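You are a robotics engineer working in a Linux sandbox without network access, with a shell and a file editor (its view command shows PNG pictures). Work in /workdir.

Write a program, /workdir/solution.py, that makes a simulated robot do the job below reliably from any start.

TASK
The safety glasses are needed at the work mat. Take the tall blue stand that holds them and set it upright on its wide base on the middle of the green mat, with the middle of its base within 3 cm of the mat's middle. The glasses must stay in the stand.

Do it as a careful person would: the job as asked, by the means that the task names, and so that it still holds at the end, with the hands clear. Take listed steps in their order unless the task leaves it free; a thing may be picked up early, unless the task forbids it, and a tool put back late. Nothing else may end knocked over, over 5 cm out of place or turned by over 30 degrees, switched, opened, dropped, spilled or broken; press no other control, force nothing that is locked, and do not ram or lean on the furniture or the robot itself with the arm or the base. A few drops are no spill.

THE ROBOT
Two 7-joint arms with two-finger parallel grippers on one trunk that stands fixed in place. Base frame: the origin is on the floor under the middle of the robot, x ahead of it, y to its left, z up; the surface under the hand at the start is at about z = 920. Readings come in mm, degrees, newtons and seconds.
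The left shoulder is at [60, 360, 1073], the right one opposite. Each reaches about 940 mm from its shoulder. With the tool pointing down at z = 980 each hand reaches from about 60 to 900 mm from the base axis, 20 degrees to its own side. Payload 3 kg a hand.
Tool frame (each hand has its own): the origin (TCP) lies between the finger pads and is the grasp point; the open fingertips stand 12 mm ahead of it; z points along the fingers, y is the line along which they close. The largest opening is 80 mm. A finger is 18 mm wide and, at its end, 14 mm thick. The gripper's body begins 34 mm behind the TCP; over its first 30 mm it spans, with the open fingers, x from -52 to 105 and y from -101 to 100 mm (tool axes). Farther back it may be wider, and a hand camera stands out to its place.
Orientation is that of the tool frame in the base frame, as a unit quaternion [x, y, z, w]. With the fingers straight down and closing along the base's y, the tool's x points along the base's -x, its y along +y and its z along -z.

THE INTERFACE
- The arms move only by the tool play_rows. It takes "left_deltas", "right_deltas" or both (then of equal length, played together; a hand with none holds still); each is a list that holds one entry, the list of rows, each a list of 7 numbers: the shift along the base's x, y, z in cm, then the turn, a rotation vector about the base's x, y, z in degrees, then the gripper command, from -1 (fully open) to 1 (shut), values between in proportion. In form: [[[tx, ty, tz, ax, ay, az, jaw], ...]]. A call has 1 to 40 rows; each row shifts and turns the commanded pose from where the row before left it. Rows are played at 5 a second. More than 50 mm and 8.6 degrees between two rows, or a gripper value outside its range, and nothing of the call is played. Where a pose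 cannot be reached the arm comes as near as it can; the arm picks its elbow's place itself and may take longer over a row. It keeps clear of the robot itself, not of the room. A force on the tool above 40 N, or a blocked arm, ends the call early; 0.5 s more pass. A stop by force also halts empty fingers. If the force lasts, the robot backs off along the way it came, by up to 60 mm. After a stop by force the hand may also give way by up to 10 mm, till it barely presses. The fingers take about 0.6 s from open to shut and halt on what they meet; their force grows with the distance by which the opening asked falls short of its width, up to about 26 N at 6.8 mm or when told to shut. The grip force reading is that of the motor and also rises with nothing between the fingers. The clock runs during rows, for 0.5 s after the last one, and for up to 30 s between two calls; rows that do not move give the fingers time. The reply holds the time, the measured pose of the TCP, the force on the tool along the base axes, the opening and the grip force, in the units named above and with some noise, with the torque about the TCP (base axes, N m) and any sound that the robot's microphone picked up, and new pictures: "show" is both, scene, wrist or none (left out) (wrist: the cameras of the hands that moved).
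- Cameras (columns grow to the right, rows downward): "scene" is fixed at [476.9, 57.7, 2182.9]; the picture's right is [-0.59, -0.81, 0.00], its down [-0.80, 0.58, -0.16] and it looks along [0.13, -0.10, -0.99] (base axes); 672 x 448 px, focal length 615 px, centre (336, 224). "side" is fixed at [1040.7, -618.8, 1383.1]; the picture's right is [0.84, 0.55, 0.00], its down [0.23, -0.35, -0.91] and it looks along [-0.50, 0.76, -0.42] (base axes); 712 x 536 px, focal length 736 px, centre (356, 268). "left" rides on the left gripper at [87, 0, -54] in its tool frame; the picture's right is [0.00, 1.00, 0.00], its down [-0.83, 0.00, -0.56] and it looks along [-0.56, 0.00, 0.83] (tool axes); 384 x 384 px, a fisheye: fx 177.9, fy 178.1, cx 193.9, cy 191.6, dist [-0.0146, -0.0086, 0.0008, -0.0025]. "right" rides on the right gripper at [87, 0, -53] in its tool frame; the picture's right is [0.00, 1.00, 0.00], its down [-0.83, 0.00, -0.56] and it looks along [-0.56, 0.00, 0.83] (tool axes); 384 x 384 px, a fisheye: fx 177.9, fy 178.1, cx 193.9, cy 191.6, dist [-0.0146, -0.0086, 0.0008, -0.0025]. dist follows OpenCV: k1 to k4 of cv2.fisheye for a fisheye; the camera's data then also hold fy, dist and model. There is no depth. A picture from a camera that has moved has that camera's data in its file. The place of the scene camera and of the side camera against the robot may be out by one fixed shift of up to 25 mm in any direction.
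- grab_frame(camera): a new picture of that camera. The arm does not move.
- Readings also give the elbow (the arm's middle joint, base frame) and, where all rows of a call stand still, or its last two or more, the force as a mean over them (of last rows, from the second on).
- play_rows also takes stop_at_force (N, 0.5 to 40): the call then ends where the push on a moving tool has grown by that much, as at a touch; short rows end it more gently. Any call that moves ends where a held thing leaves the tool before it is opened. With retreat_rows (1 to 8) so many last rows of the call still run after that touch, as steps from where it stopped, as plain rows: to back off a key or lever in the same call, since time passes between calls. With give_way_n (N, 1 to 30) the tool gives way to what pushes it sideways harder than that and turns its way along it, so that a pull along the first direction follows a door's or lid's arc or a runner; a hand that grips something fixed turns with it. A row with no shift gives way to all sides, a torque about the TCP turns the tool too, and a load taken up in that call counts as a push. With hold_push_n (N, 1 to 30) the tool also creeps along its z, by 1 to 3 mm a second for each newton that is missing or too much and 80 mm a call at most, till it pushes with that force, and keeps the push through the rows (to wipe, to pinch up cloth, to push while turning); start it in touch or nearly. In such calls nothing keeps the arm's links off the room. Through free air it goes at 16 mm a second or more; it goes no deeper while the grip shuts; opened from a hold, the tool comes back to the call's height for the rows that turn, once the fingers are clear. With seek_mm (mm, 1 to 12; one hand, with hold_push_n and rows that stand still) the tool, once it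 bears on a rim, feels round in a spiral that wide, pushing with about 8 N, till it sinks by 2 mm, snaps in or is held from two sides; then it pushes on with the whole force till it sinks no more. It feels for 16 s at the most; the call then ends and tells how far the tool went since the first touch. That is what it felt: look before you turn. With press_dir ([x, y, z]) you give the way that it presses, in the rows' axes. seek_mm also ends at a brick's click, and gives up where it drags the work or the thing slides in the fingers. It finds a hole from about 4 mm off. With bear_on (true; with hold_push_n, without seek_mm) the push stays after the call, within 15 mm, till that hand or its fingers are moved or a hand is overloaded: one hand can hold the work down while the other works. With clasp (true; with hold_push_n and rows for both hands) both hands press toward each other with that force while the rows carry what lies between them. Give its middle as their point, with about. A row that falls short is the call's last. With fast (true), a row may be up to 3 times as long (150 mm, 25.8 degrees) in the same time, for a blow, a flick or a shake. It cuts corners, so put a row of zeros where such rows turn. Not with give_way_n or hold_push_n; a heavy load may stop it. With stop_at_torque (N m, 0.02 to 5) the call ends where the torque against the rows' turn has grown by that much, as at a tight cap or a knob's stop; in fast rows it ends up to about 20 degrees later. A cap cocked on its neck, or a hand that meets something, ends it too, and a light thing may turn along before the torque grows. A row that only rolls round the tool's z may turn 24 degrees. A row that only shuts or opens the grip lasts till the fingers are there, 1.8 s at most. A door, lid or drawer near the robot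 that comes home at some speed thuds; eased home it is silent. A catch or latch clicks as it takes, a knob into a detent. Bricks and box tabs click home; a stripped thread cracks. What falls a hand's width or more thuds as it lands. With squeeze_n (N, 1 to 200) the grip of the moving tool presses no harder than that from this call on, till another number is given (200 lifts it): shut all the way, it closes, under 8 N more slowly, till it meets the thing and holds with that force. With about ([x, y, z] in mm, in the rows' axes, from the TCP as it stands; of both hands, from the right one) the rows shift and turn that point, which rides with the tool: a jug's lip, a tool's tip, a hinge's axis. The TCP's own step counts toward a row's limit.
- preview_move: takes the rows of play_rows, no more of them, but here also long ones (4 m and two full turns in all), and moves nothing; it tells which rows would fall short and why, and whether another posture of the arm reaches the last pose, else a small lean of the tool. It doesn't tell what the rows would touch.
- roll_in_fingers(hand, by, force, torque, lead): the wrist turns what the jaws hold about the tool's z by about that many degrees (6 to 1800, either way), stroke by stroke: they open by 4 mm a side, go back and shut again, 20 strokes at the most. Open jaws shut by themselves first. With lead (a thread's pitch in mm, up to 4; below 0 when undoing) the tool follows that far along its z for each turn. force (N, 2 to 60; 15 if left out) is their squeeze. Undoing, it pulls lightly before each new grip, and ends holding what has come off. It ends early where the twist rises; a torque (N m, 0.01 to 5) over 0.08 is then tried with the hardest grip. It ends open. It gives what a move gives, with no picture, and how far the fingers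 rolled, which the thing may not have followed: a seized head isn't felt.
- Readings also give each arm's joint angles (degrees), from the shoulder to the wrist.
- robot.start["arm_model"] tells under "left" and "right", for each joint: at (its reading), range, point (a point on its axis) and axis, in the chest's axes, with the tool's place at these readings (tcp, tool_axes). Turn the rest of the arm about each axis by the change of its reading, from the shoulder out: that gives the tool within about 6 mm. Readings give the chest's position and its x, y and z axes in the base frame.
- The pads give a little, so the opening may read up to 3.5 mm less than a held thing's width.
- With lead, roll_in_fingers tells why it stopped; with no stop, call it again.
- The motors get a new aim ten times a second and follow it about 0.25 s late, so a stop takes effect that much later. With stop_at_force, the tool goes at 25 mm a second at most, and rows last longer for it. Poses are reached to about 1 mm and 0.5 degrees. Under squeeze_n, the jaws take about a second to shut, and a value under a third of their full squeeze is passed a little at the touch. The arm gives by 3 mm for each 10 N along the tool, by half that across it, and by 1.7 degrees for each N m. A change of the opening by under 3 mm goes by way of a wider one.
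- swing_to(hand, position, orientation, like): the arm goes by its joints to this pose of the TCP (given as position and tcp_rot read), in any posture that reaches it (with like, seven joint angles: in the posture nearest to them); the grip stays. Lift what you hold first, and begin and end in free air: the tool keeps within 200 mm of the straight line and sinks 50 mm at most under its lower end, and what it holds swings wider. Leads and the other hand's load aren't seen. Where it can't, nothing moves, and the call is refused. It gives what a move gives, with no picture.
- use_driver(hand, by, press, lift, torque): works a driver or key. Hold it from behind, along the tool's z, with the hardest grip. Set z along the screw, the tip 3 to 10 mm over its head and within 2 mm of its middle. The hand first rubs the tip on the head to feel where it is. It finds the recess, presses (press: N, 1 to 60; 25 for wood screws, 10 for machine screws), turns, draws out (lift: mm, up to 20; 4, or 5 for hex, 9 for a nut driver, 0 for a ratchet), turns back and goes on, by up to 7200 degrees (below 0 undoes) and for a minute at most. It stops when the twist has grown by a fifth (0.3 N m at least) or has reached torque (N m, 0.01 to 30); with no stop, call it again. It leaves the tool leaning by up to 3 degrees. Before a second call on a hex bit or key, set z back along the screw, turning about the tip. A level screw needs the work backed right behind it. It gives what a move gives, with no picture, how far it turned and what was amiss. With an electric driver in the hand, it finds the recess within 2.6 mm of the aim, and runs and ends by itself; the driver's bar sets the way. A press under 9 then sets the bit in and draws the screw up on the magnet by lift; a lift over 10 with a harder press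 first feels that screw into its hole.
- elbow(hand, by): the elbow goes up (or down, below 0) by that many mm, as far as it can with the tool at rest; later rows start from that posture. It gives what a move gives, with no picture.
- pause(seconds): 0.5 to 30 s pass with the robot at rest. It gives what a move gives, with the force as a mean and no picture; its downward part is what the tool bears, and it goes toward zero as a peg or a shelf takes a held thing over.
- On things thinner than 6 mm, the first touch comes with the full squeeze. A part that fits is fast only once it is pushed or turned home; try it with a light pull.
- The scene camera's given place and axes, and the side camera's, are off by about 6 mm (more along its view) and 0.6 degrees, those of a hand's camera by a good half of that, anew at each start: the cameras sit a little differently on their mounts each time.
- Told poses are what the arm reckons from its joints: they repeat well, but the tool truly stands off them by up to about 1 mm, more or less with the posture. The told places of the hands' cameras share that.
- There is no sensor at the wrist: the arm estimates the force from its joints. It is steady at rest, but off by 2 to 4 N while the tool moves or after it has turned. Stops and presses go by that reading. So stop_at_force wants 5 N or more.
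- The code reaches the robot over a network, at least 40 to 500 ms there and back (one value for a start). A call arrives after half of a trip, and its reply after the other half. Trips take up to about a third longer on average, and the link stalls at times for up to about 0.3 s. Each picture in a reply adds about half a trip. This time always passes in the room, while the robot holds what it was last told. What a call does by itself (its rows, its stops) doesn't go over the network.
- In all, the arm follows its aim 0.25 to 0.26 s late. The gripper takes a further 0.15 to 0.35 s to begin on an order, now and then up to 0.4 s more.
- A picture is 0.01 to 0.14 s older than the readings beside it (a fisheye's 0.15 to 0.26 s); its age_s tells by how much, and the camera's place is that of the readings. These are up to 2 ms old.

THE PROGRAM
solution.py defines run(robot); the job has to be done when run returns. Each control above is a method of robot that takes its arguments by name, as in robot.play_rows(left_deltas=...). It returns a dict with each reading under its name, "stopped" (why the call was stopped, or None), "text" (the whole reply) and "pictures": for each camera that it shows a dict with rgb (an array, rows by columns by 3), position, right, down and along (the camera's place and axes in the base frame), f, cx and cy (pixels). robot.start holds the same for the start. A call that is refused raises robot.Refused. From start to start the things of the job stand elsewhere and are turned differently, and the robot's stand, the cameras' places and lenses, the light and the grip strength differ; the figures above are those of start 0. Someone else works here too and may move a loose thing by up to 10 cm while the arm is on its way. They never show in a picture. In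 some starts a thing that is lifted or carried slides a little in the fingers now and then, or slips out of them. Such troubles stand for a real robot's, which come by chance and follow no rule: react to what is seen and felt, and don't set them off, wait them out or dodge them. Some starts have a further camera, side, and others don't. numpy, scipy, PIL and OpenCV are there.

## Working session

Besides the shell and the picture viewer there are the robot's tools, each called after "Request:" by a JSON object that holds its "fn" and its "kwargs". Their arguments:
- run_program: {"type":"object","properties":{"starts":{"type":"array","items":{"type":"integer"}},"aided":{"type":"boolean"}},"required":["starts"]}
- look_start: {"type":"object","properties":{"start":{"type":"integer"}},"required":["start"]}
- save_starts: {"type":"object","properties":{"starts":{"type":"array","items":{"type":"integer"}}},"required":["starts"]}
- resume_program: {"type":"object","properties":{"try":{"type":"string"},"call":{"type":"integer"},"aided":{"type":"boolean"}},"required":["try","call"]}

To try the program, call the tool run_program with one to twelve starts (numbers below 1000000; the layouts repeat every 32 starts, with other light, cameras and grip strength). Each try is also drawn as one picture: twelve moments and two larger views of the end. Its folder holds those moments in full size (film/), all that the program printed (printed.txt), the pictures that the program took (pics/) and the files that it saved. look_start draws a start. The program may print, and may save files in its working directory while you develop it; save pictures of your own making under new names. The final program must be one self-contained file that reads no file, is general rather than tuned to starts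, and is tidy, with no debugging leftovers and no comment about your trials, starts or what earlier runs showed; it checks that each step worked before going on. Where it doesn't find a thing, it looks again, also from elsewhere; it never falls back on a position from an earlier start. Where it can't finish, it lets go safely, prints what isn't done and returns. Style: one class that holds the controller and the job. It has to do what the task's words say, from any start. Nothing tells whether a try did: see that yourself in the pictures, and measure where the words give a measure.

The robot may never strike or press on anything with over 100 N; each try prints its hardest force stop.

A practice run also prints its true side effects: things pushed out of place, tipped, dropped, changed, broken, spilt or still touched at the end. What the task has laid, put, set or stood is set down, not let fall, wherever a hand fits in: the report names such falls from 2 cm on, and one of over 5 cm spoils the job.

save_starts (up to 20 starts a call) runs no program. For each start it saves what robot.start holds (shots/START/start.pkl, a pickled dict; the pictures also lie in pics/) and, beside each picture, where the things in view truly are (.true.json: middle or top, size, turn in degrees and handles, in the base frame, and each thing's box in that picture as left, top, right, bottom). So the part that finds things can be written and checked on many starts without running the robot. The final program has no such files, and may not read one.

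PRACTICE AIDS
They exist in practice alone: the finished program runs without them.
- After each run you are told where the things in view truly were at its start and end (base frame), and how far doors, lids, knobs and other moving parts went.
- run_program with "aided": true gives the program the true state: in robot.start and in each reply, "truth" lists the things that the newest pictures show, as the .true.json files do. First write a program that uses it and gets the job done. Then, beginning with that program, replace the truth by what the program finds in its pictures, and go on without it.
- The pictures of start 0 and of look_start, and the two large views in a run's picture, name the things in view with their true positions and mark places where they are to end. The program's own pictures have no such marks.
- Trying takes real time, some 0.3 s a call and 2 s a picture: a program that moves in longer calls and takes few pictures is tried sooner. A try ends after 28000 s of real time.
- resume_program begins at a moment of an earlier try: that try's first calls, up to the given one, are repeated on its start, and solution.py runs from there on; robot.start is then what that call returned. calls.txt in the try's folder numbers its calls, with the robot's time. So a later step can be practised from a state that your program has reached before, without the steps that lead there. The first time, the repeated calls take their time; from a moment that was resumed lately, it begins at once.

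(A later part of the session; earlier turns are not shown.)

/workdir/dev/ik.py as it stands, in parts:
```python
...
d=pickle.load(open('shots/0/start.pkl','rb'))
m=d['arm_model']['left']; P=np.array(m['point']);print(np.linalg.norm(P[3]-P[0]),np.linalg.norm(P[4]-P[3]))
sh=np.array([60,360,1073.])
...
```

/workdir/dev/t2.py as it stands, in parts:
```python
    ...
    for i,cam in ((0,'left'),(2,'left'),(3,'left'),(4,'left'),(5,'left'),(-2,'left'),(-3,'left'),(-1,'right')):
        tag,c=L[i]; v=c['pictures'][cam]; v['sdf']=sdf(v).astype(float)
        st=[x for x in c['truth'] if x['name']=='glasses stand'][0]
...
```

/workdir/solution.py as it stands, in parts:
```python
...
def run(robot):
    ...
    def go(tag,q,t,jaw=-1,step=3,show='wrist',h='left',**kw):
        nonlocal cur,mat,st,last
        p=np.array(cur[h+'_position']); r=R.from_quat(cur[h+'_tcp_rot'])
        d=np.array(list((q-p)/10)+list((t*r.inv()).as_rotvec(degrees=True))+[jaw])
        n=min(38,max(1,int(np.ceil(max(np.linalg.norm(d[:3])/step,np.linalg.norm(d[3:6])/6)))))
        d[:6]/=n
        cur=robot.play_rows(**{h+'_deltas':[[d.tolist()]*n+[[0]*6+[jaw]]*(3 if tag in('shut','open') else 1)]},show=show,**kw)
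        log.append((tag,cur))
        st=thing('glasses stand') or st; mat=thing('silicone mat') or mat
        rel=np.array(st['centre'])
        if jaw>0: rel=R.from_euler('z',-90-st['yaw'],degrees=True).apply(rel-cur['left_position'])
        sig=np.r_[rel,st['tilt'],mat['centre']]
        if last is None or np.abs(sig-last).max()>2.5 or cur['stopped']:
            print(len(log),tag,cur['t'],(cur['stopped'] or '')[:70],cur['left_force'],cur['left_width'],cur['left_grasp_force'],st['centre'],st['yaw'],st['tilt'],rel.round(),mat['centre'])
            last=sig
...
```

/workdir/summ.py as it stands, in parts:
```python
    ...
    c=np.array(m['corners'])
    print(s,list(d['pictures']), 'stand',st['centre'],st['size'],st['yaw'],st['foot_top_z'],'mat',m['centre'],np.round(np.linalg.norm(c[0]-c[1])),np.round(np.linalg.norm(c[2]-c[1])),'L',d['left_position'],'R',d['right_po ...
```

```bash
cd /workdir; cat > dev/core.py <<'E'
"""Carry the blue stand that holds the safety glasses to the middle of the green mat.

One hand grips the block on top of the stand, leaning forward for reach, and watches the
stand in its fingers all the way. The other hand waits beside the mat and measures it.
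Lengths are in mm and angles in degrees; poses are 4 x 4 matrices in the base frame.
"""
import cv2
import numpy as np
from numpy.linalg import inv, norm
from scipy.ndimage import map_coordinates
from scipy.optimize import least_squares
from scipy.spatial import ConvexHull
from scipy.spatial.transform import Rotation


class StandMover:
    # The stand's frame lies under the middle of its base, with z up and x along its thick
    # wall toward the closed side. Each part is an (x, z) profile drawn out between two y.
    STAND_PARTS = (
        ([(-47, 0), (47, 0), (47, 4), (-47, 4)], -38, 38),                # base
        ([(-47, 0), (47, 0), (47, 49), (-47, 49)], 35, 38),               # lip
        ([(-47, 0), (47, 0), (47, 180), (0, 180), (-47, 135)], 11, 26),   # thick wall
        ([(-7, 157), (47, 157), (47, 180), (-7, 180)], -11.5, 14),        # block
        ([(44, 0), (47, 0), (47, 149.5), (44, 149.5)], -37, 14),          # closed side
        ([(-25, 0), (47, 0), (47, 34), (-25, 34)], -37, 14),              # pocket
    )
    GLASSES = ([(-21, 30), (10, 30), (10, 149), (-21, 149)], -34, 10)
    STAND_HEIGHT = 180
    BLOCK_POINT = np.array([12.0, 7.3, 167.0])
    BLOCK_WIDTH = 38
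    MAT_SIZE = np.array([300.0, 428.0])
    MAT_THICKNESS = 2
    NOMINAL_BENCH_Z = 920.0

    # Grips on the block, best first: the tool's heading against the stand's x, its lean
    # from the vertical, and the x of the grasp point.
    GRIPS = ((0, 50, 12), (0, 60, 7), (0, 68, 2), (0, 35, 15), (0, 15, 20),
             (180, 50, 27), (180, 35, 25), (180, 15, 22))
    STAND_OFF = 170
    APPROACH = (STAND_OFF, 115, 75, 38, 0)
    CARRY_HEIGHT = 20       # clears the mat's edge, and a fall from there upsets nothing
    CARRY_LEG = 25
    GOAL_TOLERANCE = 14
    MAX_ROUNDS = 14
    OPEN, SHUT = -1, 1
    SIDES = {"left": 1, "right": -1}
    TOOL_DOWN = np.diag([-1.0, 1.0, -1.0, 1.0])

    # How far a fit may stray in x, y, z, yaw, pitch and roll of the stand's frame.
    STANDING = (60, 60, 10, 30, 0.05, 0.05)
    IN_FINGERS = (20, 2, 20, 1, 15, 1)

    def __init__(self, robot):
        self.robot = robot
        self.state = robot.start
        self.cameras = list(robot.start["pictures"])
        self.jaws = dict.fromkeys(self.SIDES, self.OPEN)
        self.mount_error = {}
        self.bench_z = self.NOMINAL_BENCH_Z
        self.hand = self.watcher = None
        self.mat = None
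        self.first_yaw = None
        self.held = None        # the stand's pose in the tool frame
        self.held_bias = None   # from that pose as the camera sees it to the true one
        self.edges = np.vstack([self.edge_points(part) for part in self.STAND_PARTS])
        self.solids = [np.unique(ConvexHull(self.corners(part)).equations.round(6), axis=0)
                       for part in (*self.STAND_PARTS, self.GLASSES)]

    # ------------------------------------------------------------------ geometry

    @staticmethod
    def pose(position=(0, 0, 0), yaw=0, pitch=0, roll=0):
        pose = np.eye(4)
        pose[:3, :3] = Rotation.from_euler("ZYX", [yaw, pitch, roll], degrees=True).as_matrix()
        pose[:3, 3] = position
        return pose

    @staticmethod
    def place(pose, points):
        return points @ pose[:3, :3].T + pose[:3, 3]

    @staticmethod
    def step(start, end):
        """The shift and the rotation vector that lead from one pose to another."""
        turn = Rotation.from_matrix(end[:3, :3] @ start[:3, :3].T)
        return end[:3, 3] - start[:3, 3], turn.as_rotvec(degrees=True)

    @staticmethod
    def wrap(angle):
        return (angle + 180) % 360 - 180

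    @staticmethod
    def yaw(pose):
        return np.degrees(np.arctan2(pose[1, 0], pose[0, 0]))

    @staticmethod
    def corners(part):
        profile, *sides = part
        return np.array([(x, y, z) for y in sides for x, z in profile], float)

    def edge_points(self, part):
        near, far = np.split(self.corners(part), 2)
        starts = np.vstack([near, near, far])
        ends = np.vstack([far, np.roll(near, 1, 0), np.roll(far, 1, 0)])
        return np.vstack([np.linspace(a, b, int(norm(b - a) / 3) + 2)[1:-1]
                          for a, b in zip(starts, ends)])

    def alike(self, one, other, distance, angle):
        shift, turn = self.step(one, other)
        return norm(shift) < distance and norm(turn) < angle

    def from_shoulder(self, hand, point):
        """The level vector from a shoulder to a point."""
        shoulder = np.array(self.robot.start["arm_model"][hand]["point"][0])
        shoulder = shoulder @ np.array(self.state["chest axes"]) + self.state["chest position"]
        return point[:2] - shoulder[:2]

    def bearing(self, point):
        x, y = self.from_shoulder(self.hand, point)
        return np.degrees(np.arctan2(y, x))

    # ------------------------------------------------------------------ cameras

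    @staticmethod
    def axes(view):
        return np.array([view["right"], view["down"], view["along"]])

    @staticmethod
    def lens(view, angle):
        """How far from the picture's centre, in focal lengths, a ray lands (angle in radians)."""
        angle = np.minimum(angle, 1.3)
        if view.get("model") == "fisheye":
            return angle * np.polyval([*view["dist"][::-1], 1], angle ** 2)
        return np.tan(angle)

    def project(self, view, points):
        seen = (points - view["position"]) @ self.axes(view).T
        off_axis = norm(seen[:, :2], axis=1) + 1e-9
        scale = self.lens(view, np.arctan2(off_axis, seen[:, 2])) / off_axis
        return seen[:, :2] * scale[:, None] * view["focal"] + view["centre"]

    def back_project(self, view, pixels, height):
        """Where the downward rays through these pixels come to a height."""
        flat = (pixels - view["centre"]) / view["focal"]
        radius = norm(flat, axis=1) + 1e-9
        angles = np.linspace(0, 1.3, 200)
        angle = np.interp(radius, self.lens(view, angles), angles)
        rays = np.c_[flat * (np.sin(angle) / radius)[:, None], np.cos(angle)] @ self.axes(view)
        rays = rays[rays[:, 2] < -0.1]
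        return view["position"] + rays * (height - view["position"][2]) / rays[:, 2:]

    @staticmethod
    def in_picture(view, pixels):
        rows, columns = view["rgb"].shape[:2]
        inside = (pixels > 3).all(1) & (pixels < [columns - 4, rows - 4]).all(1)
        if view.get("model") == "fisheye":
            inside &= norm(pixels - view["centre"], axis=1) < columns / 2 - 6
        return inside

    def develop(self, camera, picture):
        """A picture with its camera's place corrected and its colours sorted."""
        view = dict(picture)
        view["position"] = (picture["position"]
                            + self.mount_error.get(camera, np.zeros(3)) @ self.axes(view))
        view["focal"] = np.array([view["f"], view.get("fy", view["f"])])
        view["centre"] = np.array([view["cx"], view["cy"]]) - 0.5
        red, green, blue = cv2.split(cv2.GaussianBlur(view["rgb"].astype(np.float32), (0, 0), 0.7))
        view["lime"] = (green > 70) & (blue < 0.62 * green) & (red < green) & (red > 0.5 * green)
        view["dark_green"] = (green > 1.25 * red + 2) & (green > 1.1 * blue) & (blue > 0.65 * red)

        # Pale blue counts only where it joins deep blue: that keeps the stand's sheen.
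        blueness = (blue - red) / (blue + red + 20)
        count, labels = cv2.connectedComponents((blueness > 0.22).astype(np.uint8))
        deep = np.bincount(labels[(blueness > 0.48) & (blue > 1.3 * green)], minlength=count) > 15
        mask = view["blue"] = deep[labels].astype(np.uint8)
        distance = np.where(mask, 0.5 - cv2.distanceTransform(mask, cv2.DIST_L2, 5),
                            cv2.distanceTransform(1 - mask, cv2.DIST_L2, 5) - 0.5)
        view["to_blue"] = cv2.GaussianBlur(np.clip(distance, -200, 200).astype(float), (0, 0), 0.8)
        return view

    def look(self, camera):
        return self.develop(camera, self.robot.grab_frame(camera=camera)["pictures"][camera])

    def surveys(self):
        """Yield the views of all cameras, first from where the hands are, then from elsewhere."""
        yield [self.look(camera) for camera in self.cameras]
        for x, y in ((430, 400), (620, 190), (400, 190)):
            for hand, side in self.SIDES.items():
                self.move(hand, self.pose((x, side * y, self.bench_z + 380), pitch=-10)
                          @ self.TOOL_DOWN)
            yield [self.look(camera) for camera in self.cameras]

    # ------------------------------------------------------------------ seeing the things

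    def mat_in(self, view):
        """The mat's middle and its misfit: by what share its size is off, as when partly hidden."""
        best = None, np.inf
        patches, _ = cv2.findContours(
            cv2.morphologyEx(view["lime"].astype(np.uint8), cv2.MORPH_OPEN, np.ones((5, 5))),
            cv2.RETR_EXTERNAL, cv2.CHAIN_APPROX_NONE)
        rims = [self.back_project(view, patch[:, 0], self.bench_z + self.MAT_THICKNESS)
                for patch in patches if cv2.contourArea(patch) > 150]
        for rim in rims + ([np.vstack(rims)] if len(rims) > 1 else []):
            if len(rim) > 30:
                middle, size, _ = cv2.minAreaRect(rim[:, :2].astype(np.float32))
                misfit = np.abs(np.sort(size) / self.MAT_SIZE - 1).max()
                if misfit < best[1]:
                    best = np.array(middle), misfit
        return best

    def blue_spots(self, view):
        """Places on the bench at which a view shows something blue of about the stand's size."""
        _, _, stats, centroids = cv2.connectedComponentsWithStats(view["blue"])
        spots = []
        for area, centroid in zip(stats[1:, cv2.CC_STAT_AREA], centroids[1:]):
            for spot in self.back_project(view, centroid[None],
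                                          self.bench_z + self.STAND_HEIGHT / 2):
                true_area = area * (norm(spot - view["position"]) / view["f"]) ** 2
                if 2500 < true_area < 40000 and 300 < spot[0] < 1200 and abs(spot[1]) < 900:
                    spots.append(np.array([*spot[:2], self.bench_z]))
        return spots

    def outline(self, view, stand):
        """The edge points of the stand that lie on its outline in a view, clear of the glasses."""
        eye = self.place(inv(stand), view["position"])
        free = self.in_picture(view, self.project(view, self.place(stand, self.edges)))
        for faces in self.solids:
            slope = (self.edges - eye) @ faces[:, :3].T + 1e-9
            crossing = -(faces[:, :3] @ eye + faces[:, 3] + 0.3) / slope
            free &= (np.where(slope < 0, crossing, 0).max(1)
                     > np.where(slope > 0, crossing, np.inf).min(1))
        return self.edges[free]

    def fit_stand(self, view, guess, freedom):
        """Lay the stand's outline on the rim of the blue. Gives its pose and a score up to 1."""
        def varied(change):
            return (guess @ self.pose(self.BLOCK_POINT + change[:3], *change[3:])
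                    @ self.pose(-self.BLOCK_POINT))

        def gaps(change):
            pixels = self.project(view, self.place(varied(change), points))
            return map_coordinates(view["to_blue"], pixels.T[::-1], order=1, mode="nearest")

        def errors(change):
            gap = gaps(change) / slack
            return np.r_[0.5 * np.sign(gap) * np.sqrt(np.log1p(gap ** 2)), change / freedom]

        def slopes(change):
            here = errors(change)
            return np.transpose([(errors(change + 0.1 * axis) - here) / 0.1 for axis in np.eye(6)])

        best = np.zeros(6)
        for slack in (12, 4, 1.5):
            points = self.outline(view, varied(best))
            if len(points) < 40:
                return guess, 0.0
            best = least_squares(errors, best, slopes, method="lm", max_nfev=15).x
        return varied(best), np.mean(1 / (1 + (gaps(best) / 2) ** 2))

    def best_fit(self, view, guesses, freedom):
        fits = [self.fit_stand(view, guess, freedom) for guess in guesses]
        return max(fits, key=lambda fit: fit[1], default=(None, 0.0))

    def glasses_in(self, view, stand):
        """Whether the glasses' green frame shows at their place in the stand."""
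        corners = self.project(view, self.place(stand, self.corners(self.GLASSES)))
        region = np.zeros_like(view["blue"])
        cv2.fillConvexPoly(region, cv2.convexHull(corners.round().astype(np.int32)), 1)
        return view["dark_green"][region > 0].sum() > 0.01 * region.sum()

    # ------------------------------------------------------------------ moving

    def tool(self, hand):
        pose = self.pose(self.state[hand + "_position"])
        pose[:3, :3] = Rotation.from_quat(self.state[hand + "_tcp_rot"]).as_matrix()
        return pose

    def play(self, hand, steps, **options):
        rows = [[*map(float, step), self.jaws[hand]] for step in steps]
        self.state = self.robot.play_rows(**{hand + "_deltas": [rows]}, **options)

    def move(self, hand, target, speed=170, rest=2, **options):
        """Go straight to a pose and rest there for some rows. Tells whether the tool got there."""
        shift, turn = self.step(self.tool(hand), target)
        count = int(np.clip(np.ceil(max(norm(shift) * 5 / speed, norm(turn) / 7)), 1, 40 - rest))
        self.play(hand, [np.r_[shift / 10, turn] / count] * count + [np.zeros(6)] * rest, **options)
        return not self.state["stopped"] and self.alike(self.tool(hand), target, 7, 3)

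    def set_jaws(self, command):
        self.jaws[self.hand] = command
        self.play(self.hand, [np.zeros(6)] * 5)

    def opening(self):
        return self.state[self.hand + "_width"]

    def in_reach(self, path):
        """Whether the working hand can go through these poses from where it is."""
        steps = map(self.step, [self.tool(self.hand), *path], path)
        rows = [[*(shift / 10).tolist(), *turn.tolist(), self.jaws[self.hand]]
                for shift, turn in steps]
        return "fall short" not in self.robot.preview_move(**{self.hand + "_deltas": [rows]})["text"]

    def backed(self, tool, distance):
        return tool @ self.pose((0, 0, -distance))

    def grip_pose(self, heading, lean, x):
        """A grip's tool pose in the stand's frame."""
        return self.pose((x, *self.BLOCK_POINT[1:]), heading, -lean) @ self.TOOL_DOWN

    def lifted(self, stand):
        return self.pose((0, 0, self.CARRY_HEIGHT)) @ stand

    # ------------------------------------------------------------------ finding

    def share_out_hands(self):
        """Find both things roughly; the hand that reaches them better does the carrying."""
        for views in self.surveys():
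            mat, misfit = min(map(self.mat_in, views), key=lambda found: found[1])
            spots = self.likely_spots(views)
            if misfit < 0.5 and spots:
                self.mat = mat
                self.hand, self.watcher = sorted(self.SIDES, key=lambda hand: max(
                    norm(self.from_shoulder(hand, point)) for point in (mat, spots[0])))
                return spots[0]
        raise RuntimeError("the stand and the mat were not both found")

    def likely_spots(self, views):
        """The distinct blue spots of several views, those that most of them agree on first."""
        spots = [spot for view in views for spot in self.blue_spots(view)]
        groups = [[other for other in spots if norm(other - spot) < 90] for spot in spots]
        distinct = []
        for group in sorted(groups, key=len, reverse=True):
            middle = np.median(group, axis=0)
            if all(norm(middle - other) > 90 for other in distinct):
                distinct.append(middle)
        return distinct

    def post_watcher(self, ahead=0, higher=0):
        """Keep the free hand beside the mat, out of the way, with its camera on the mat."""
        side = self.SIDES[self.watcher]
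        position = np.r_[self.mat, self.bench_z] + [ahead - 120, side * 290, 350 + higher]
        post = self.pose(position, roll=-30 * side) @ self.TOOL_DOWN
        if not self.alike(self.tool(self.watcher), post, 30, 10):
            self.move(self.watcher, post)

    def measure_mat(self, tolerance=0.08):
        """Take the mat's middle from the free hand's camera, if that shows the mat's full extent."""
        middle, misfit = self.mat_in(self.look(self.watcher))
        if misfit < tolerance:
            self.mat = middle
        return misfit < tolerance

    def find_mat(self):
        self.post_watcher()
        if self.measure_mat():
            return
        for views in self.surveys():
            middle, misfit = min(map(self.mat_in, views), key=lambda found: found[1])
            if misfit < 0.5:
                self.mat = middle
                self.post_watcher(ahead=40, higher=60)
                if self.measure_mat(tolerance=0.2):
                    return
        raise RuntimeError("the mat could not be measured")

    def face(self, spot):
        """Bring the working hand's camera to a close view of a spot, from above the stand's top."""
        facing = self.pose(spot, self.bearing(spot)) @ self.grip_pose(*self.GRIPS[0])
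        self.move(self.hand, self.backed(facing, self.STAND_OFF + 20))

    def stand_ahead(self):
        """The pose of the upright stand that the working hand's camera shows, or None."""
        view = self.look(self.hand)
        guesses = [self.pose(spot, self.bearing(spot) + turn)
                   for spot in self.blue_spots(view) for turn in range(0, 360, 24)]
        stand, score = self.best_fit(view, guesses, self.STANDING)
        return stand if score > 0.65 else None

    def find_stand(self):
        stand = self.stand_ahead()
        if stand is not None:
            return stand
        for views in self.surveys():
            for spot in self.likely_spots(views)[:3]:
                self.post_watcher()
                self.face(spot)
                stand = self.stand_ahead()
                if stand is not None:
                    return stand
        raise RuntimeError("no upright stand was found")

    def calibrate(self, stand):
        """Learn how the hand's camera sits on its mount: as it pans, the stand must not shift."""
        self.face(stand[:3, 3])
        views = [self.look(self.hand)]
        home, eye = self.tool(self.hand), views[0]["position"]
        for pan in (25, -25):
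            self.move(self.hand, self.pose(eye, pan) @ self.pose(-eye) @ home)
            views.append(self.look(self.hand))
        fits = [self.fit_stand(view, stand, self.STANDING) for view in views]
        seen = np.array([fit[:3, 3] for fit, _ in fits])
        height = seen[:, 2].mean()
        bench_z = self.NOMINAL_BENCH_Z if abs(height - self.NOMINAL_BENCH_Z) < 12 else height

        def scatter(error):
            corrected = seen + [error @ self.axes(view) for view in views]
            return (corrected - [*corrected[:, :2].mean(0), bench_z]).ravel()

        error = least_squares(lambda e: np.r_[scatter(e), e / [4, 4, 9]], np.zeros(3)).x
        if min(score for _, score in fits) > 0.6 and np.abs(scatter(error)).max() < 4:
            self.mount_error[self.hand] = error
            self.bench_z = bench_z

    # ------------------------------------------------------------------ the job

    def goal_poses(self):
        """Poses for the stand on the mat's middle, those that turn it little first."""
        turn = self.wrap(self.bearing(self.mat) - self.first_yaw)
        turns = np.clip(turn, -25, 25), turn, self.wrap(turn + 180), 0
        return [self.pose((*self.mat, self.bench_z), self.first_yaw + turn) for turn in turns]

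    def plan(self, stand):
        """Choose a grip and the stand's yaw on the mat so that the whole way is in reach."""
        for grip in (self.grip_pose(*grip) for grip in self.GRIPS):
            way_in = [self.backed(stand @ grip, self.STAND_OFF), stand @ grip,
                      self.lifted(stand) @ grip]
            if self.in_reach(way_in):
                for goal in self.goal_poses():
                    if self.in_reach(way_in + [self.lifted(goal) @ grip, goal @ grip]):
                        return grip, self.yaw(goal)
        raise RuntimeError("the stand or the mat is out of reach")

    def approach(self, stand, grip):
        """Bring the open fingers round the block in stages, looking after each one.

        Gives the stand's pose, or backs out and gives None if it isn't where it was.
        """
        for distance in self.APPROACH:
            speed = 170 if distance == self.STAND_OFF else 70
            arrived = self.move(self.hand, self.backed(stand @ grip, distance), speed)
            seen, score = self.fit_stand(self.look(self.hand), stand, self.STANDING)
            if not arrived or score < 0.45 or not self.alike(seen, stand, 9, 7):
                self.move(self.hand, self.backed(stand @ grip, self.STAND_OFF), speed)
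                return None
            if distance > 60:   # from nearer, the base is out of the picture
                stand = self.pose((*seen[:2, 3], self.bench_z), self.yaw(seen))
        return stand

    def take_hold(self, grip):
        """Shut the fingers and note how the stand looks in them. Tells whether they hold it."""
        self.set_jaws(self.SHUT)
        stand = self.tool(self.hand) @ inv(grip)
        seen, score = self.fit_stand(self.look(self.hand), stand, self.IN_FINGERS)
        if (abs(self.opening() - self.BLOCK_WIDTH) > 5 or score < 0.45
                or not self.alike(seen @ grip, stand @ grip, 9, 6)):
            return False
        self.held, self.held_bias = inv(grip), inv(seen) @ stand
        return True

    def hold_is_good(self):
        """Measure the stand in the fingers anew. Tells whether they still have the block well."""
        if self.opening() < self.BLOCK_WIDTH - 8:
            self.held = None
            return False
        tool = self.tool(self.hand)
        expected = tool @ self.held @ inv(self.held_bias)
        guesses = [expected @ self.pose(self.BLOCK_POINT - [0, 0, drop], pitch=swing)
                   @ self.pose(-self.BLOCK_POINT)
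                   for drop, swing in ((0, 0), (10, 0), (20, 0), (3, 10), (3, -10))]
        seen, score = self.best_fit(self.look(self.hand), guesses, self.IN_FINGERS)
        if score < 0.45:
            return False
        if not self.alike(seen @ inv(self.held), expected @ inv(self.held), 2.5, 2):
            self.held = inv(tool) @ seen @ self.held_bias
        x, _, z = inv(self.held)[:3, 3]
        return -3 < x < 40 and z < self.STAND_HEIGHT - 5

    def carry(self, stand, goal_yaw):
        """Lift the stand and take it over the mat's middle in short legs, while the hold is good."""
        position, yaw = stand[:2, 3], self.yaw(stand)
        for _ in range(80):
            target = self.lifted(self.pose((*position, self.bench_z), yaw)) @ inv(self.held)
            arrived = self.move(self.hand, target, speed=45, rest=0)
            if not self.hold_is_good() or not arrived:
                print("The stand slipped or was held up; setting it down to grip it anew.")
                return
            if norm(self.mat - position) < 5:
                self.measure_mat()
                if norm(self.mat - position) < 8:
                    return
                self.post_watcher()
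            turn = self.wrap(goal_yaw - yaw)
            legs = np.ceil(max(norm(self.mat - position) / self.CARRY_LEG, abs(turn) / 10))
            position, yaw = position + (self.mat - position) / legs, yaw + turn / legs

    def set_down(self):
        """Lower the stand upright, where it is, until it bears on what lies under it."""
        for _ in range(3):
            if self.held is None:
                return
            stand = self.tool(self.hand) @ self.held
            below = self.pose((*stand[:2, 3], self.bench_z - 4), self.yaw(stand))
            self.move(self.hand, below @ inv(self.held), speed=10, rest=0, stop_at_force=6)
            self.hold_is_good()
            if self.held is not None and (self.tool(self.hand) @ self.held)[2, 3] < self.bench_z + 6:
                return

    def let_go(self):
        """Set down what is held, open the fingers and draw the hand back."""
        self.set_down()
        for _ in range(3):
            self.set_jaws(self.OPEN)
            if self.opening() > 70:
                self.held = None
                self.move(self.hand, self.backed(self.tool(self.hand), self.STAND_OFF), speed=90)
                return
        raise RuntimeError("the fingers did not open")

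    def bring_stand(self):
        """Look, grip and carry until the stand is seen upright on the mat's middle."""
        spot = self.share_out_hands()
        self.post_watcher()
        self.face(spot)
        for _ in range(self.MAX_ROUNDS):
            self.find_mat()
            stand = self.find_stand()
            if self.hand not in self.mount_error:
                self.first_yaw = self.yaw(stand)
                self.calibrate(stand)
                continue
            if norm(stand[:2, 3] - self.mat) < self.GOAL_TOLERANCE:
                return stand
            self.post_watcher()
            grip, goal_yaw = self.plan(stand)
            stand = self.approach(stand, grip)
            if stand is None:
                print("The stand is not where the hand was heading; looking again.")
                continue
            if self.take_hold(grip):
                self.carry(stand, goal_yaw)
            else:
                print("The grip missed the block; looking again.")
            self.let_go()
        raise RuntimeError("the stand was not seen on the mat's middle after many attempts")

    def run(self):
        try:
            stand = self.bring_stand()
        except (RuntimeError, self.robot.Refused) as trouble:
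            print(f"Not done: the stand is not set on the middle of the mat ({trouble}).")
            if self.SHUT in self.jaws.values():
                self.let_go()
            return
        offset = norm(stand[:2, 3] - self.mat)
        print(f"The stand is upright on the mat, {offset:.0f} mm from its middle as measured.")
        if any(self.glasses_in(self.look(hand), stand) for hand in (self.hand, self.watcher)):
            print("Done: the glasses are in it and the hands are clear.")
        else:
            print("Not done: the glasses cannot be seen in the stand.")


def run(robot):
    StandMover(robot).run()
E
cat > dev/wrap.py <<'E'


# ---- development logging (not part of the final program)
def run(robot):
    import pickle, time
    np.set_printoptions(precision=1, suppress=True, linewidth=200)
    out = open('dev.txt', 'w'); truth = {}; pics = []
    def note(*a): print(*a, file=out, flush=True)
    class Spy(StandMover):
        def look(self, camera):
            r = self.robot.grab_frame(camera=camera)
            for t in r.get('truth', []): truth[t['name']] = t
            pics.append((camera, r['pictures'][camera], dict(truth), {k: v for k, v in self.state.items() if k != 'pictures'}, dict(self.mount_error)))
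            return self.develop(camera, r['pictures'][camera])
        def tr(self, tag, res):
            t = truth.get('glasses stand'); p, s = res
            note(len(pics) - 1, tag, 't', self.state['t'], 'score %.2f' % s, None if p is None else (self.place(p, np.array([0, 0, 90.])), Rotation.from_matrix(p[:3, :3]).as_euler('ZYX', degrees=True)), t and (t['centre'], t['yaw'] + 90, t['tilt']), self.opening(), self.state['stopped'])
        quiet = False
        def fit_stand(self, *a):
            r = super().fit_stand(*a)
            if not self.quiet: self.tr('fit', r)
            return r
        def best_fit(self, *a):
            self.quiet = True; r = super().best_fit(*a); self.quiet = False
            self.tr('best', r); return r
        def mat_in(self, v):
            r = super().mat_in(v); note('mat', r[0], round(r[1], 3), truth.get('silicone mat', {}).get('centre')); return r
        def calibrate(self, s):
            r = super().calibrate(s); note('cal', self.mount_error); return r
        def plan(self, s):
            r = super().plan(s); note('plan', r[0][:3, 2:].T, r[1:]); return r
    try:
        Spy(robot).run()
    finally:
        pickle.dump(pics, open('pics.pkl', 'wb'))
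E
cat dev/core.py dev/wrap.py > solution.py
cat > dev/t3.py <<'E'
import sys,glob,pickle,time,json,os; sys.path.insert(0,'dev')
from core import *
np.set_printoptions(precision=1,suppress=True,linewidth=200)
class Rb: pass
for s in sorted(int(x) for x in os.listdir('shots')):
    rb=Rb(); rb.start=pickle.load(open(f'shots/{s}/start.pkl','rb')); m=StandMover(rb)
    th={}
    for f in glob.glob(f'shots/{s}/pics/*.true.json'):
        for t in json.load(open(f))['things']: th[t['name']]=t
    vs=[m.develop(c,p) for c,p in rb.start['pictures'].items()]
    mat,mis=min(map(m.mat_in,vs),key=lambda x:x[1])
    print(s,mat-th['silicone mat']['centre'][:2],round(mis,3),[(p-th['glasses stand']['centre'])[:2] for p in m.likely_spots(vs)],[len(m.blue_spots(v)) for v in vs])
for f in sorted(glob.glob('runs/004_*/log.pkl')):
    L=pickle.load(open(f,'rb')); rb=Rb(); rb.start=L[0][1]; m=StandMover(rb); m.hand='left'; o=[]
    for i in (1,-1):
        c=L[i][1]; mat,mis=m.mat_in(m.develop('right',c['pictures']['right'])); o+=[mat-[t for t in c['truth'] if 'mat' in t['name']][0]['centre'][:2],round(mis,3)]
    for i in (2,-2):
        c=L[i][1]; v=m.develop('left',c['pictures']['left']); t=[t for t in c['truth'] if 'stand' in t['name']][0]; t0=time.time()
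        fits=[m.fit_stand(v,m.pose(sp,m.bearing(sp)+k),m.STANDING) for sp in m.blue_spots(v) for k in range(0,360,24)]
        p,sc=max(fits,key=lambda x:x[1]); other=max(s for q,s in fits if abs(m.wrap(m.yaw(q)-m.yaw(p)))>10)
        o+=[np.r_[p[:2,3]-t['centre'][:2],m.yaw(p)-t['yaw']-90],'%.2f/%.2f %.1fs'%(sc,other,time.time()-t0),m.glasses_in(v,p)]
    print(*o)
E
python3 dev/t3.py
```

```text
0 [-15.5 -14.8] 0.033 [array([ 2.8, -3. ])] [1, 1, 1, 1]
1 [6.5 8.4] 0.009 [array([-0.9, -2.7])] [1, 1, 1, 1]
2 [-22.6  -0.5] 0.015 [array([-10.3,  -3.5])] [1, 1, 1, 1]
3 [-15.5  32. ] 0.012 [array([ 1.1, -3.1])] [1, 1, 1, 1]
4 [-15.   28.6] 0.009 [array([-15.,  10.])] [1, 1, 1, 1]
5 [-21.8  -6. ] 0.022 [array([-13.6, -13.2])] [1, 1, 1, 1]
6 [-7.7 19.9] 0.012 [array([-3.9, -2.5])] [1, 1, 1, 1]
7 [ 0.4 -4.9] 0.026 [array([ 1.1, -0.5])] [1, 1, 1, 1]
8 [ 3.  -5.1] 0.025 [array([12.1,  0.9])] [1, 1, 1, 1]
9 [13.6  0.5] 0.019 [array([  6.5, -11.6])] [1, 1, 1, 1]
10 [13.2  9. ] 0.029 [array([21.4,  8.7])] [1, 1, 1, 1]
11 [-6.4 -5.3] 0.011 [array([-12.2, -19.6])] [1, 1, 1, 1]
12 [ 3.3 -0.1] 0.026 [array([11.7, -6.5])] [1, 1, 1, 1]
13 [-9.  13.4] 0.002 [array([-5.5,  8.8])] [1, 1, 1, 1]
14 [ 0.6 -4.6] 0.011 [array([-29.4,   8.3])] [1, 1, 1, 1]
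15 [-10.6 -12.8] 0.009 [array([-7.9, -2.7])] [1, 1, 1, 1]
16 [ 4.7 -6.3] 0.017 [array([-6.3,  9.6])] [1, 1, 1, 1]
17 [ 2.  10.6] 0.013 [array([9. , 0.5])] [1, 1, 1, 1]
18 [24.7 -5.8] 0.019 [array([-13. ,   0.7])] [1, 1, 1, 1]
19 [6.3 0.9] 0.015 [array([-5.5,  8.7])] [1, 1, 1, 1]
[ 2.4 -4.3] 0.047 [ 3.5 -3.4] 0.052 [-2.2 -0.7  0.1] 0.93/0.68 1.2s True [-0.1 -2.8 -0.2] 0.93/0.60 1.3s True
[7.7 2.8] 0.042 [8.2 2.8] 0.042 [-2.  -0.8 -0.7] 0.87/0.67 1.2s True [-1.2 -2.1 -0.3] 0.93/0.65 1.1s True
[-4.6 -1.9] 0.044 [-3.3 -0.6] 0.041 [-2.3  0.1 -0. ] 0.90/0.62 0.9s True [ 3.   0.9 -0.4] 0.94/0.64 0.9s True
[-2.3 -5.6] 0.018 [-1.7 -6.1] 0.02 [9.2 3.1 0.7] 0.92/0.70 0.8s True [ 9.5 -3.6  0.4] 0.93/0.62 0.9s True
[ 1.2 -6.8] 0.025 [ 2.6 -6.6] 0.029 [4.6 2.1 0.3] 0.90/0.68 1.3s True [ 8.7 -0.7  0.5] 0.90/0.61 1.1s True
[5.2 2.1] 0.053 [5.6 3.3] 0.056 [-11.1   0.7  -0.1] 0.90/0.68 1.1s True [-5.7  3.1  0. ] 0.91/0.67 1.1s True
[-6.9 -7.5] 0.047 [-6.3 -5.9] 0.053 [ 8.9 -4.1 -0.4] 0.85/0.67 1.2s True [ 6.3 -9.1 -0.6] 0.95/0.61 1.4s True
[ 1.3 -1.5] 0.054 [0.8 0.4] 0.061 [-3.   0.5  0. ] 0.90/0.70 0.8s True [ 1.3  0.3 -0.5] 0.94/0.62 0.9s True
[-1.   4.1] 0.057 [0.2 3.7] 0.062 [-6.8 -2.4 -0. ] 0.92/0.69 1.2s True [-4.8 -0.4 -0.1] 0.94/0.60 1.2s True
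[2.9 0.1] 0.039 [1.8 1. ] 0.05 [-2.8  4.3 -0.3] 0.92/0.67 1.3s True [ 2.5  2.9 -0.8] 0.95/0.61 1.1s True
```

```bash
cd /workdir; cat > dev/t4.py <<'E'
import sys,glob,pickle,time,json,os; sys.path.insert(0,'dev')
from core import *
np.set_printoptions(precision=1,suppress=True,linewidth=200)
class Rb: pass
for f in sorted(glob.glob('runs/004_*/log.pkl')):
    L=pickle.load(open(f,'rb')); rb=Rb(); rb.start=L[0][1]; m=StandMover(rb); o=[]
    for i,cam in ((1,'right'),(1,'scene'),(0,'scene')):
        if cam not in L[i][1]['pictures']: continue
        v=m.develop(cam,L[i][1]['pictures'][cam]); p=max(cv2.findContours(v['lime'].astype(np.uint8),0,1)[0],key=len)
        o.append(np.sort(cv2.minAreaRect(m.back_project(v,p[:,0],922)[:,:2].astype(np.float32))[1]))
    print(*o,end=' | ')
E
python3 dev/t4.py
sed -i 's/np.array(\[300.0, 428.0\])/np.array([310.0, 434.0])/; s/score > 0.65/score > 0.74/' dev/core.py; cat dev/core.py dev/wrap.py > solution.py
```

```text
[315.3 435.8] [302.7 425.3] | [312.7 433. ] [303.2 426.3] | [313.2 432.4] [307.7 431.8] | [308.3 425.1] [304.3 426.8] | [307.8 426.8] [304.4 428.9] | [316.1 439.1] [301.6 379.8] | [314.2 428.5] [306.7 434.6] | [316.1 438.7] [302.4 314.2] | [317.2 437.6] [307.9 430.4] | [311.7 431.9] [305.8 431.6] | 
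```

Request:
{"fn": "run_program", "kwargs": {"starts": [0,18], "aided": true}}

```text
start 0: the program ran to its end; ended at 68 s after 76 calls; force stops 0; side effects: none; picture: runs/005_start0/film.png
truly, at the start (base frame, mm): glasses stand middle [809.0, 148.0, 1010.0], turned -90.0 degrees; silicone mat middle [636.0, -252.0, 921.0], its own corners [[485.0, -37.0, 921.0], [485.0, -462.0, 921.0], [784.0, -466.0, 921.0], [783.0, -41.0, 921.0]], 100% lying open; safety glasses middle [803.0, 136.0, 996.0], turned -90.0 degrees; safety glasses right arm middle [807.0, 127.0, 995.0], turned to 0.0 degrees (shut 0.0, open 90.0); safety glasses left arm middle [813.0, 127.0, 997.0], turned to 0.0 degrees (shut 0.0, open 90.0)
truly, at the end (base frame, mm): glasses stand middle [637.0, -244.0, 1012.0], turned -115.0 degrees; silicone mat middle [636.0, -252.0, 921.0], its own corners [[485.0, -37.0, 921.0], [485.0, -462.0, 921.0], [784.0, -466.0, 921.0], [783.0, -41.0, 921.0]], 100% lying open; safety glasses middle [627.0, -253.0, 998.0], turned -114.0 degrees; safety glasses right arm middle [627.0, -263.0, 997.0], turned to 0.0 degrees (shut 0.0, open 90.0); safety glasses left arm middle [633.0, -265.0, 998.0], turned to 0.0 degrees (shut 0.0, open 90.0)
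truly, parts that move: safety glasses right arm turns from 0 (shut) to 90 (open) degrees: 0 at the start, 0 to 0 on the way, 0 at the end; safety glasses left arm turns from 0 (shut) to 90 (open) degrees: 0 at the start, 0 to 0 on the way, 0 at the end
The stand is upright on the mat, 3 mm from its middle as measured.
Done: the glasses are in it and the hands are clear.

start 18: the program ran to its end; ended at 187 s after 132 calls; force stops 0; side effects: none; picture: runs/005_start18/film.png
truly, at the start (base frame, mm): glasses stand middle [823.0, 355.0, 1010.0], turned -90.0 degrees; silicone mat middle [686.0, -202.0, 921.0], its own corners [[535.0, 13.0, 921.0], [535.0, -412.0, 921.0], [834.0, -416.0, 921.0], [833.0, 9.0, 921.0]], 100% lying open; safety glasses middle [817.0, 343.0, 996.0], turned -90.0 degrees; safety glasses right arm middle [821.0, 334.0, 995.0], turned to 0.0 degrees (shut 0.0, open 90.0); safety glasses left arm middle [827.0, 334.0, 997.0], turned to 0.0 degrees (shut 0.0, open 90.0)
truly, at the end (base frame, mm): glasses stand middle [685.0, -211.0, 1012.0], turned -115.0 degrees; silicone mat middle [686.0, -202.0, 921.0], its own corners [[535.0, 13.0, 921.0], [535.0, -412.0, 921.0], [834.0, -416.0, 921.0], [833.0, 9.0, 921.0]], 100% lying open; safety glasses middle [674.0, -219.0, 998.0], turned -113.0 degrees; safety glasses right arm middle [674.0, -229.0, 997.0], turned to 0.0 degrees (shut 0.0, open 90.0); safety glasses left arm middle [680.0, -231.0, 998.0], turned to 0.0 degrees (shut 0.0, open 90.0)
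truly, parts that move: safety glasses right arm turns from 0 (shut) to 90 (open) degrees: 0 at the start, 0 to 0 on the way, 0 at the end; safety glasses left arm turns from 0 (shut) to 90 (open) degrees: 0 at the start, 0 to 0 on the way, 0 at the end; filament printer stop button slides from 0 (shut) to 2 (open) mm: -0 at the start, -0 to -0 on the way, -0 at the end; filament printer purge button slides from 0 (shut) to 2 (open) mm: -0 at the start, -0 to -0 on the way, -0 at the end; filament printer print button slides from 0 (shut) to 2 (open) mm: -0 at the start, -0 to -0 on the way, -0 at the end; filament printer power button slides from 0 (shut) to 2 (open) mm: -0 at the start, -0 to -0 on the way, -0 at the end
The stand slipped or was held up; setting it down to grip it anew.
The stand slipped or was held up; setting it down to grip it anew.
The stand is upright on the mat, 4 mm from its middle as measured.
Done: the glasses are in it and the hands are clear.
```

```bash
cd /workdir; cat > dev/show.sh <<'E'
sed -E 's/array\(//g; s/[()]//g; s/ +/ /g; s/\.0,/,/g; s/ None$//; s/score //' $1/dev.txt | cut -c1-150
E
sh dev/show.sh runs/005_start18 | awk 'NR>4' | head -62; sh dev/show.sh runs/005_start0 | sed -n '6,24p'
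```

```text
mat [ 684.3 -209.6] 0.005 [686, -202, 921.0]
5 best t 9.4 0.85 [ 825.9, 355.1, 1010.6], [-0.4, 0. , -0. ] [823, 355, 1010.0], 0, 0 79.9
8 fit t 20.3 0.86 [ 824.6, 355.4, 1011.4], [-0.2, 0. , 0. ] [823, 355, 1010.0], 0, 0 79.9
8 fit t 20.3 0.87 [ 824. , 356.9, 1011.3], [-0.2, 0. , 0. ] [823, 355, 1010.0], 0, 0 79.9
8 fit t 20.3 0.85 [ 824.6, 354.1, 1011.5], [0.2, 0. , 0. ] [823, 355, 1010.0], 0, 0 79.9
cal {'left': [-0.5, -1.7, -3.1]}
mat [ 684.3 -209.9] 0.006 [686, -202, 921.0]
10 best t 20.3 0.93 [ 822. , 354.7, 1009.5], [-0.2, 0. , -0. ] [823, 355, 1010.0], 0, 0 79.9
plan [[ 0.8 0. -0.6]
 [ 12. 7.3 167. ]] np.float64-25.388027719367347,
11 fit t 27.0 0.93 [ 822.7, 354.6, 1009.3], [-0.4, 0. , -0. ] [823, 355, 1010.0], 0, 0 79.9
12 fit t 29.9 0.91 [ 822.1, 354.7, 1008.6], [-0.2, 0. , 0. ] [823, 355, 1010.0], 0, 0 79.9
13 fit t 32.7 0.93 [ 822.4, 355.1, 1008.5], [-0.1, 0. , 0. ] [823, 355, 1010.0], 0, 0 79.9
14 fit t 35.5 0.76 [ 822.1, 355.3, 1008.6], [0.2, 0. , 0. ] [823, 355, 1010.0], 0, 0 79.9
15 fit t 38.2 0.75 [ 824. , 354.8, 1009.4], [-1.5, 0. , -0. ] [823, 355, 1010.0], 0, 0 79.9
16 fit t 41.8 0.74 [ 822.8, 355.4, 1009.2], [-0.3, 0.8, 0.1] [823, 355, 1010.0], 0, 0 37.9
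17 best t 44.9 0.71 [ 824.8, 355.8, 1011.1], [-0. , 0.7, 0.4] [825, 355, 1012.0], 0, 0 37.9
18 best t 47.7 0.71 [ 824.5, 356.3, 1009. ], [0.2, 0.7, 0.5] [825, 356, 1010.0], 0, 0 37.9
mat [ 684.6 -209.7] 0.006 [686, -202, 921.0]
20 best t 55.7 0.93 [ 823.6, 355.3, 1009.8], [-0.3, 0. , -0. ] [825, 356, 1010.0], 0, 0 79.4
plan [[ 0.8 0. -0.6]
 [ 12. 7.3 167. ]] np.float64-25.388027719367347,
21 fit t 60.9 0.93 [ 824.3, 355.5, 1008.9], [-0.3, 0. , -0. ] [825, 356, 1010.0], 0, 0 79.4
22 fit t 63.9 0.93 [ 824.7, 355.6, 1008.6], [-0.4, 0. , 0. ] [825, 356, 1010.0], 0, 0 79.4
23 fit t 66.6 0.93 [ 824.7, 355.7, 1008.5], [-0.2, 0. , 0. ] [825, 356, 1010.0], 0, 0 79.4
24 fit t 69.4 0.77 [ 824.5, 356.3, 1008.6], [0.5, 0. , 0. ] [825, 356, 1010.0], 0, 0 79.4
25 fit t 72.2 0.73 [ 826.6, 355.7, 1009.3], [-1.8, 0. , -0. ] [825, 356, 1010.0], 0, 0 79.4
26 fit t 75.7 0.77 [ 825.5, 356.6, 1009.2], [-0.3, 0.9, -0. ] [825, 356, 1010.0], 0, 0 37.9
27 best t 78.1 0.77 [ 824.7, 355.8, 1029.7], [-0.5, 1.3, -0.2] [825, 356, 1031.0], 0, 1 37.9
28 best t 80.7 0.71 [ 822.6, 333.2, 1009.1], [-1.1, 1.3, 0.7] [823, 333, 1010.0], -1, 0 37.7
29 best t 83.7 0.69 [ 822.5, 333.8, 1009.1], [-0.9, 0.9, 0.4] [823, 333, 1010.0], -1, 0 37.9 stopped in row 3 left hand: the force on the tool changed
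mat [ 684.5 -210. ] 0.007 [686, -202, 921.0]
31 best t 90.5 0.93 [ 822. , 332. , 1010.2], [-1.5, 0. , -0. ] [823, 332, 1010.0], -1, 0 79.9
plan [[ 0.8 0. -0.6]
 [ 12. 7.3 167. ]] np.float64-25.388027719367347,
32 fit t 95.6 0.85 [ 822.9, 332.4, 1009.3], [-0.9, 0. , 0. ] [823, 332, 1010.0], -1, 0 79.9
33 fit t 98.8 0.92 [ 822.5, 332.4, 1008.9], [-1.3, 0. , -0. ] [823, 332, 1010.0], -1, 0 79.9
34 fit t 101.5 0.92 [ 822.8, 332.5, 1008.4], [-1.3, 0. , 0. ] [823, 332, 1010.0], -1, 0 79.9
35 fit t 104.3 0.77 [ 822.8, 333. , 1008.5], [-0.6, 0. , 0. ] [823, 332, 1010.0], -1, 0 79.9
36 fit t 107.0 0.76 [ 824.5, 332.5, 1009.4], [-2.4, 0. , -0. ] [823, 332, 1010.0], -1, 0 79.9
37 fit t 110.6 0.79 [ 823.2, 332.8, 1009.3], [-1.5, 0.9, 0. ] [823, 333, 1010.0], -1, 0 37.9
38 best t 113.0 0.79 [ 822.7, 332.6, 1028.8], [-1.5, 0.9, -0. ] [823, 333, 1030.0], -1, 0 37.9
39 best t 115.6 0.79 [ 817.9, 309.8, 1029.4], [-2. , 0.4, 0.1] [818, 310, 1030.0], -2, 1 37.9
40 best t 118.2 0.78 [ 810.9, 284.2, 1029.4], [-3.9, 0.7, -0.1] [811, 284, 1030.0], -3, 0 37.9
41 best t 120.8 0.79 [ 805.7, 261.6, 1028.9], [-4.4, 0.5, -0.2] [805, 262, 1030.0], -4, 0 37.9
42 best t 123.4 0.78 [ 799.8, 238.4, 1029.6], [-5.4, 0.8, 0.3] [799, 238, 1030.0], -5, 0 37.9
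43 best t 125.8 0.78 [ 793.4, 214.8, 1028.6], [-6.6, 0.5, -0.1] [793, 215, 1029.0], -6, 0 37.9
44 best t 128.5 0.78 [ 786.9, 191.3, 1029.3], [-8.1, 0.2, -0.1] [787, 191, 1030.0], -7, 0 37.9
45 best t 131.2 0.78 [ 781.7, 168. , 1029.6], [-8.6, 0.5, 0.2] [781, 168, 1030.0], -8, 0 37.9
46 best t 133.8 0.78 [ 775.2, 144.1, 1028.2], [-9.8, 0.4, 0.2] [775, 144, 1029.0], -9, 0 37.9
47 best t 136.3 0.77 [ 769.4, 119.9, 1028.6], [-10.7, 0. , -0.3] [769, 120, 1030.0], -10, 1 37.9
48 best t 138.7 0.77 [ 763. , 96.5, 1029.7], [-12. , 0.5, -0.2] [763, 97, 1031.0], -12, 0 37.9
49 best t 141.3 0.78 [ 758. , 73.3, 1029.3], [-12.9, 0.1, 0. ] [757, 73, 1030.0], -13, 0 37.9
50 best t 143.8 0.78 [ 751.3, 50.1, 1028.9], [-14.2, 0.1, 0.3] [751, 50, 1030.0], -14, 0 37.9
51 best t 146.3 0.77 [ 744.2, 26.1, 1029.1], [-15.1, 0.4, -0. ] [744, 26, 1030.0], -15, 0 37.9
52 best t 148.8 0.78 [ 739.6, 3. , 1029. ], [-16. , 0.1, 0.3] [739, 3, 1030.0], -16, 0 37.9
53 best t 151.3 0.76 [ 733.3, -21.1, 1028.2], [-17. , 0. , 0.2] [733, -21, 1029.0], -17, 0 37.9
54 best t 153.7 0.77 [ 728.3, -45.1, 1029.1], [-18.2, -0.4, -0.2] [728, -45, 1030.0], -18, 1 37.9
55 best t 156.3 0.76 [ 721. , -68.7, 1028.7], [-19.1, -0.1, -0.3] [720, -69, 1030.0], -19, 0 37.9
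56 best t 158.8 0.76 [ 715.4, -92. , 1028. ], [-20.6, -0.5, 0.1] [715, -92, 1029.0], -20, 0 37.9
57 best t 161.4 0.76 [ 709.6, -116.5, 1028.8], [-21.6, -0.9, -0.3] [709, -116, 1030.0], -21, 1 37.9
58 best t 163.9 0.76 [ 703.1, -139.7, 1028.9], [-22. , -0.6, -0.1] [703, -140, 1030.0], -22, 0 37.9
5 best t 6.0 0.86 [ 806.2, 150.4, 1010.3], [-0.2, -0. , 0. ] [809, 148, 1010.0], 0, 0 80.0
8 fit t 12.9 0.84 [ 806.1, 150.6, 1010.3], [-0.4, -0. , 0. ] [809, 148, 1010.0], 0, 0 80.0
8 fit t 12.9 0.84 [ 805.7, 150.5, 1010.1], [-0.3, -0. , 0. ] [809, 148, 1010.0], 0, 0 80.0
8 fit t 12.9 0.84 [ 806.2, 150.9, 1010.8], [-0.3, -0. , 0. ] [809, 148, 1010.0], 0, 0 80.0
cal {'left': [-0.3, -0.3, 0.7]}
mat [ 636.7 -247. ] 0.019 [636, -252, 921.0]
10 best t 12.9 0.84 [ 806.5, 150.5, 1010.3], [-0.5, -0. , 0. ] [809, 148, 1010.0], 0, 0 80.0
plan [[ 0.8 0. -0.6]
 [ 12. 7.3 167. ]] np.float64-25.241514580805244,
11 fit t 16.8 0.80 [ 807.2, 148.1, 1009.3], [0.4, 0. , 0. ] [809, 148, 1010.0], 0, 0 80.0
12 fit t 18.7 0.82 [ 807.7, 147.7, 1008.3], [0., 0., 0.] [809, 148, 1010.0], 0, 0 80.0
13 fit t 20.6 0.75 [ 807.5, 147.2, 1009.3], [-0.6, 0. , 0. ] [809, 148, 1010.0], 0, 0 80.0
14 fit t 22.3 0.65 [ 807.3, 148.3, 1010.2], [2.2, 0. , 0. ] [809, 148, 1010.0], 0, 0 80.0
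15 fit t 24.1 0.68 [ 812.4, 146.1, 1012. ], [-3., 0., -0.] [809, 148, 1010.0], 0, 0 80.0
16 fit t 26.6 0.79 [ 809.9, 146.6, 1012. ], [-0.9, 2.2, 0.4] [809, 147, 1010.0], 0, 0 38.0
17 best t 28.0 0.77 [ 809.2, 148.1, 1031.8], [-0.5, 1.5, 0.6] [808, 149, 1030.0], 0, 1 37.8
18 best t 29.6 0.77 [ 800.8, 125.5, 1030.7], [-1.5, 2.1, 0.4] [800, 126, 1029.0], -2, 0 37.8
19 best t 31.1 0.76 [ 790.1, 103.1, 1031.8], [-3.1, 1.3, 0.6] [789, 104, 1030.0], -3, 1 37.8
20 best t 32.6 0.76 [ 781. , 81.2, 1030.8], [-4.3, 1.3, 0.6] [780, 82, 1029.0], -4, 1 37.8
```

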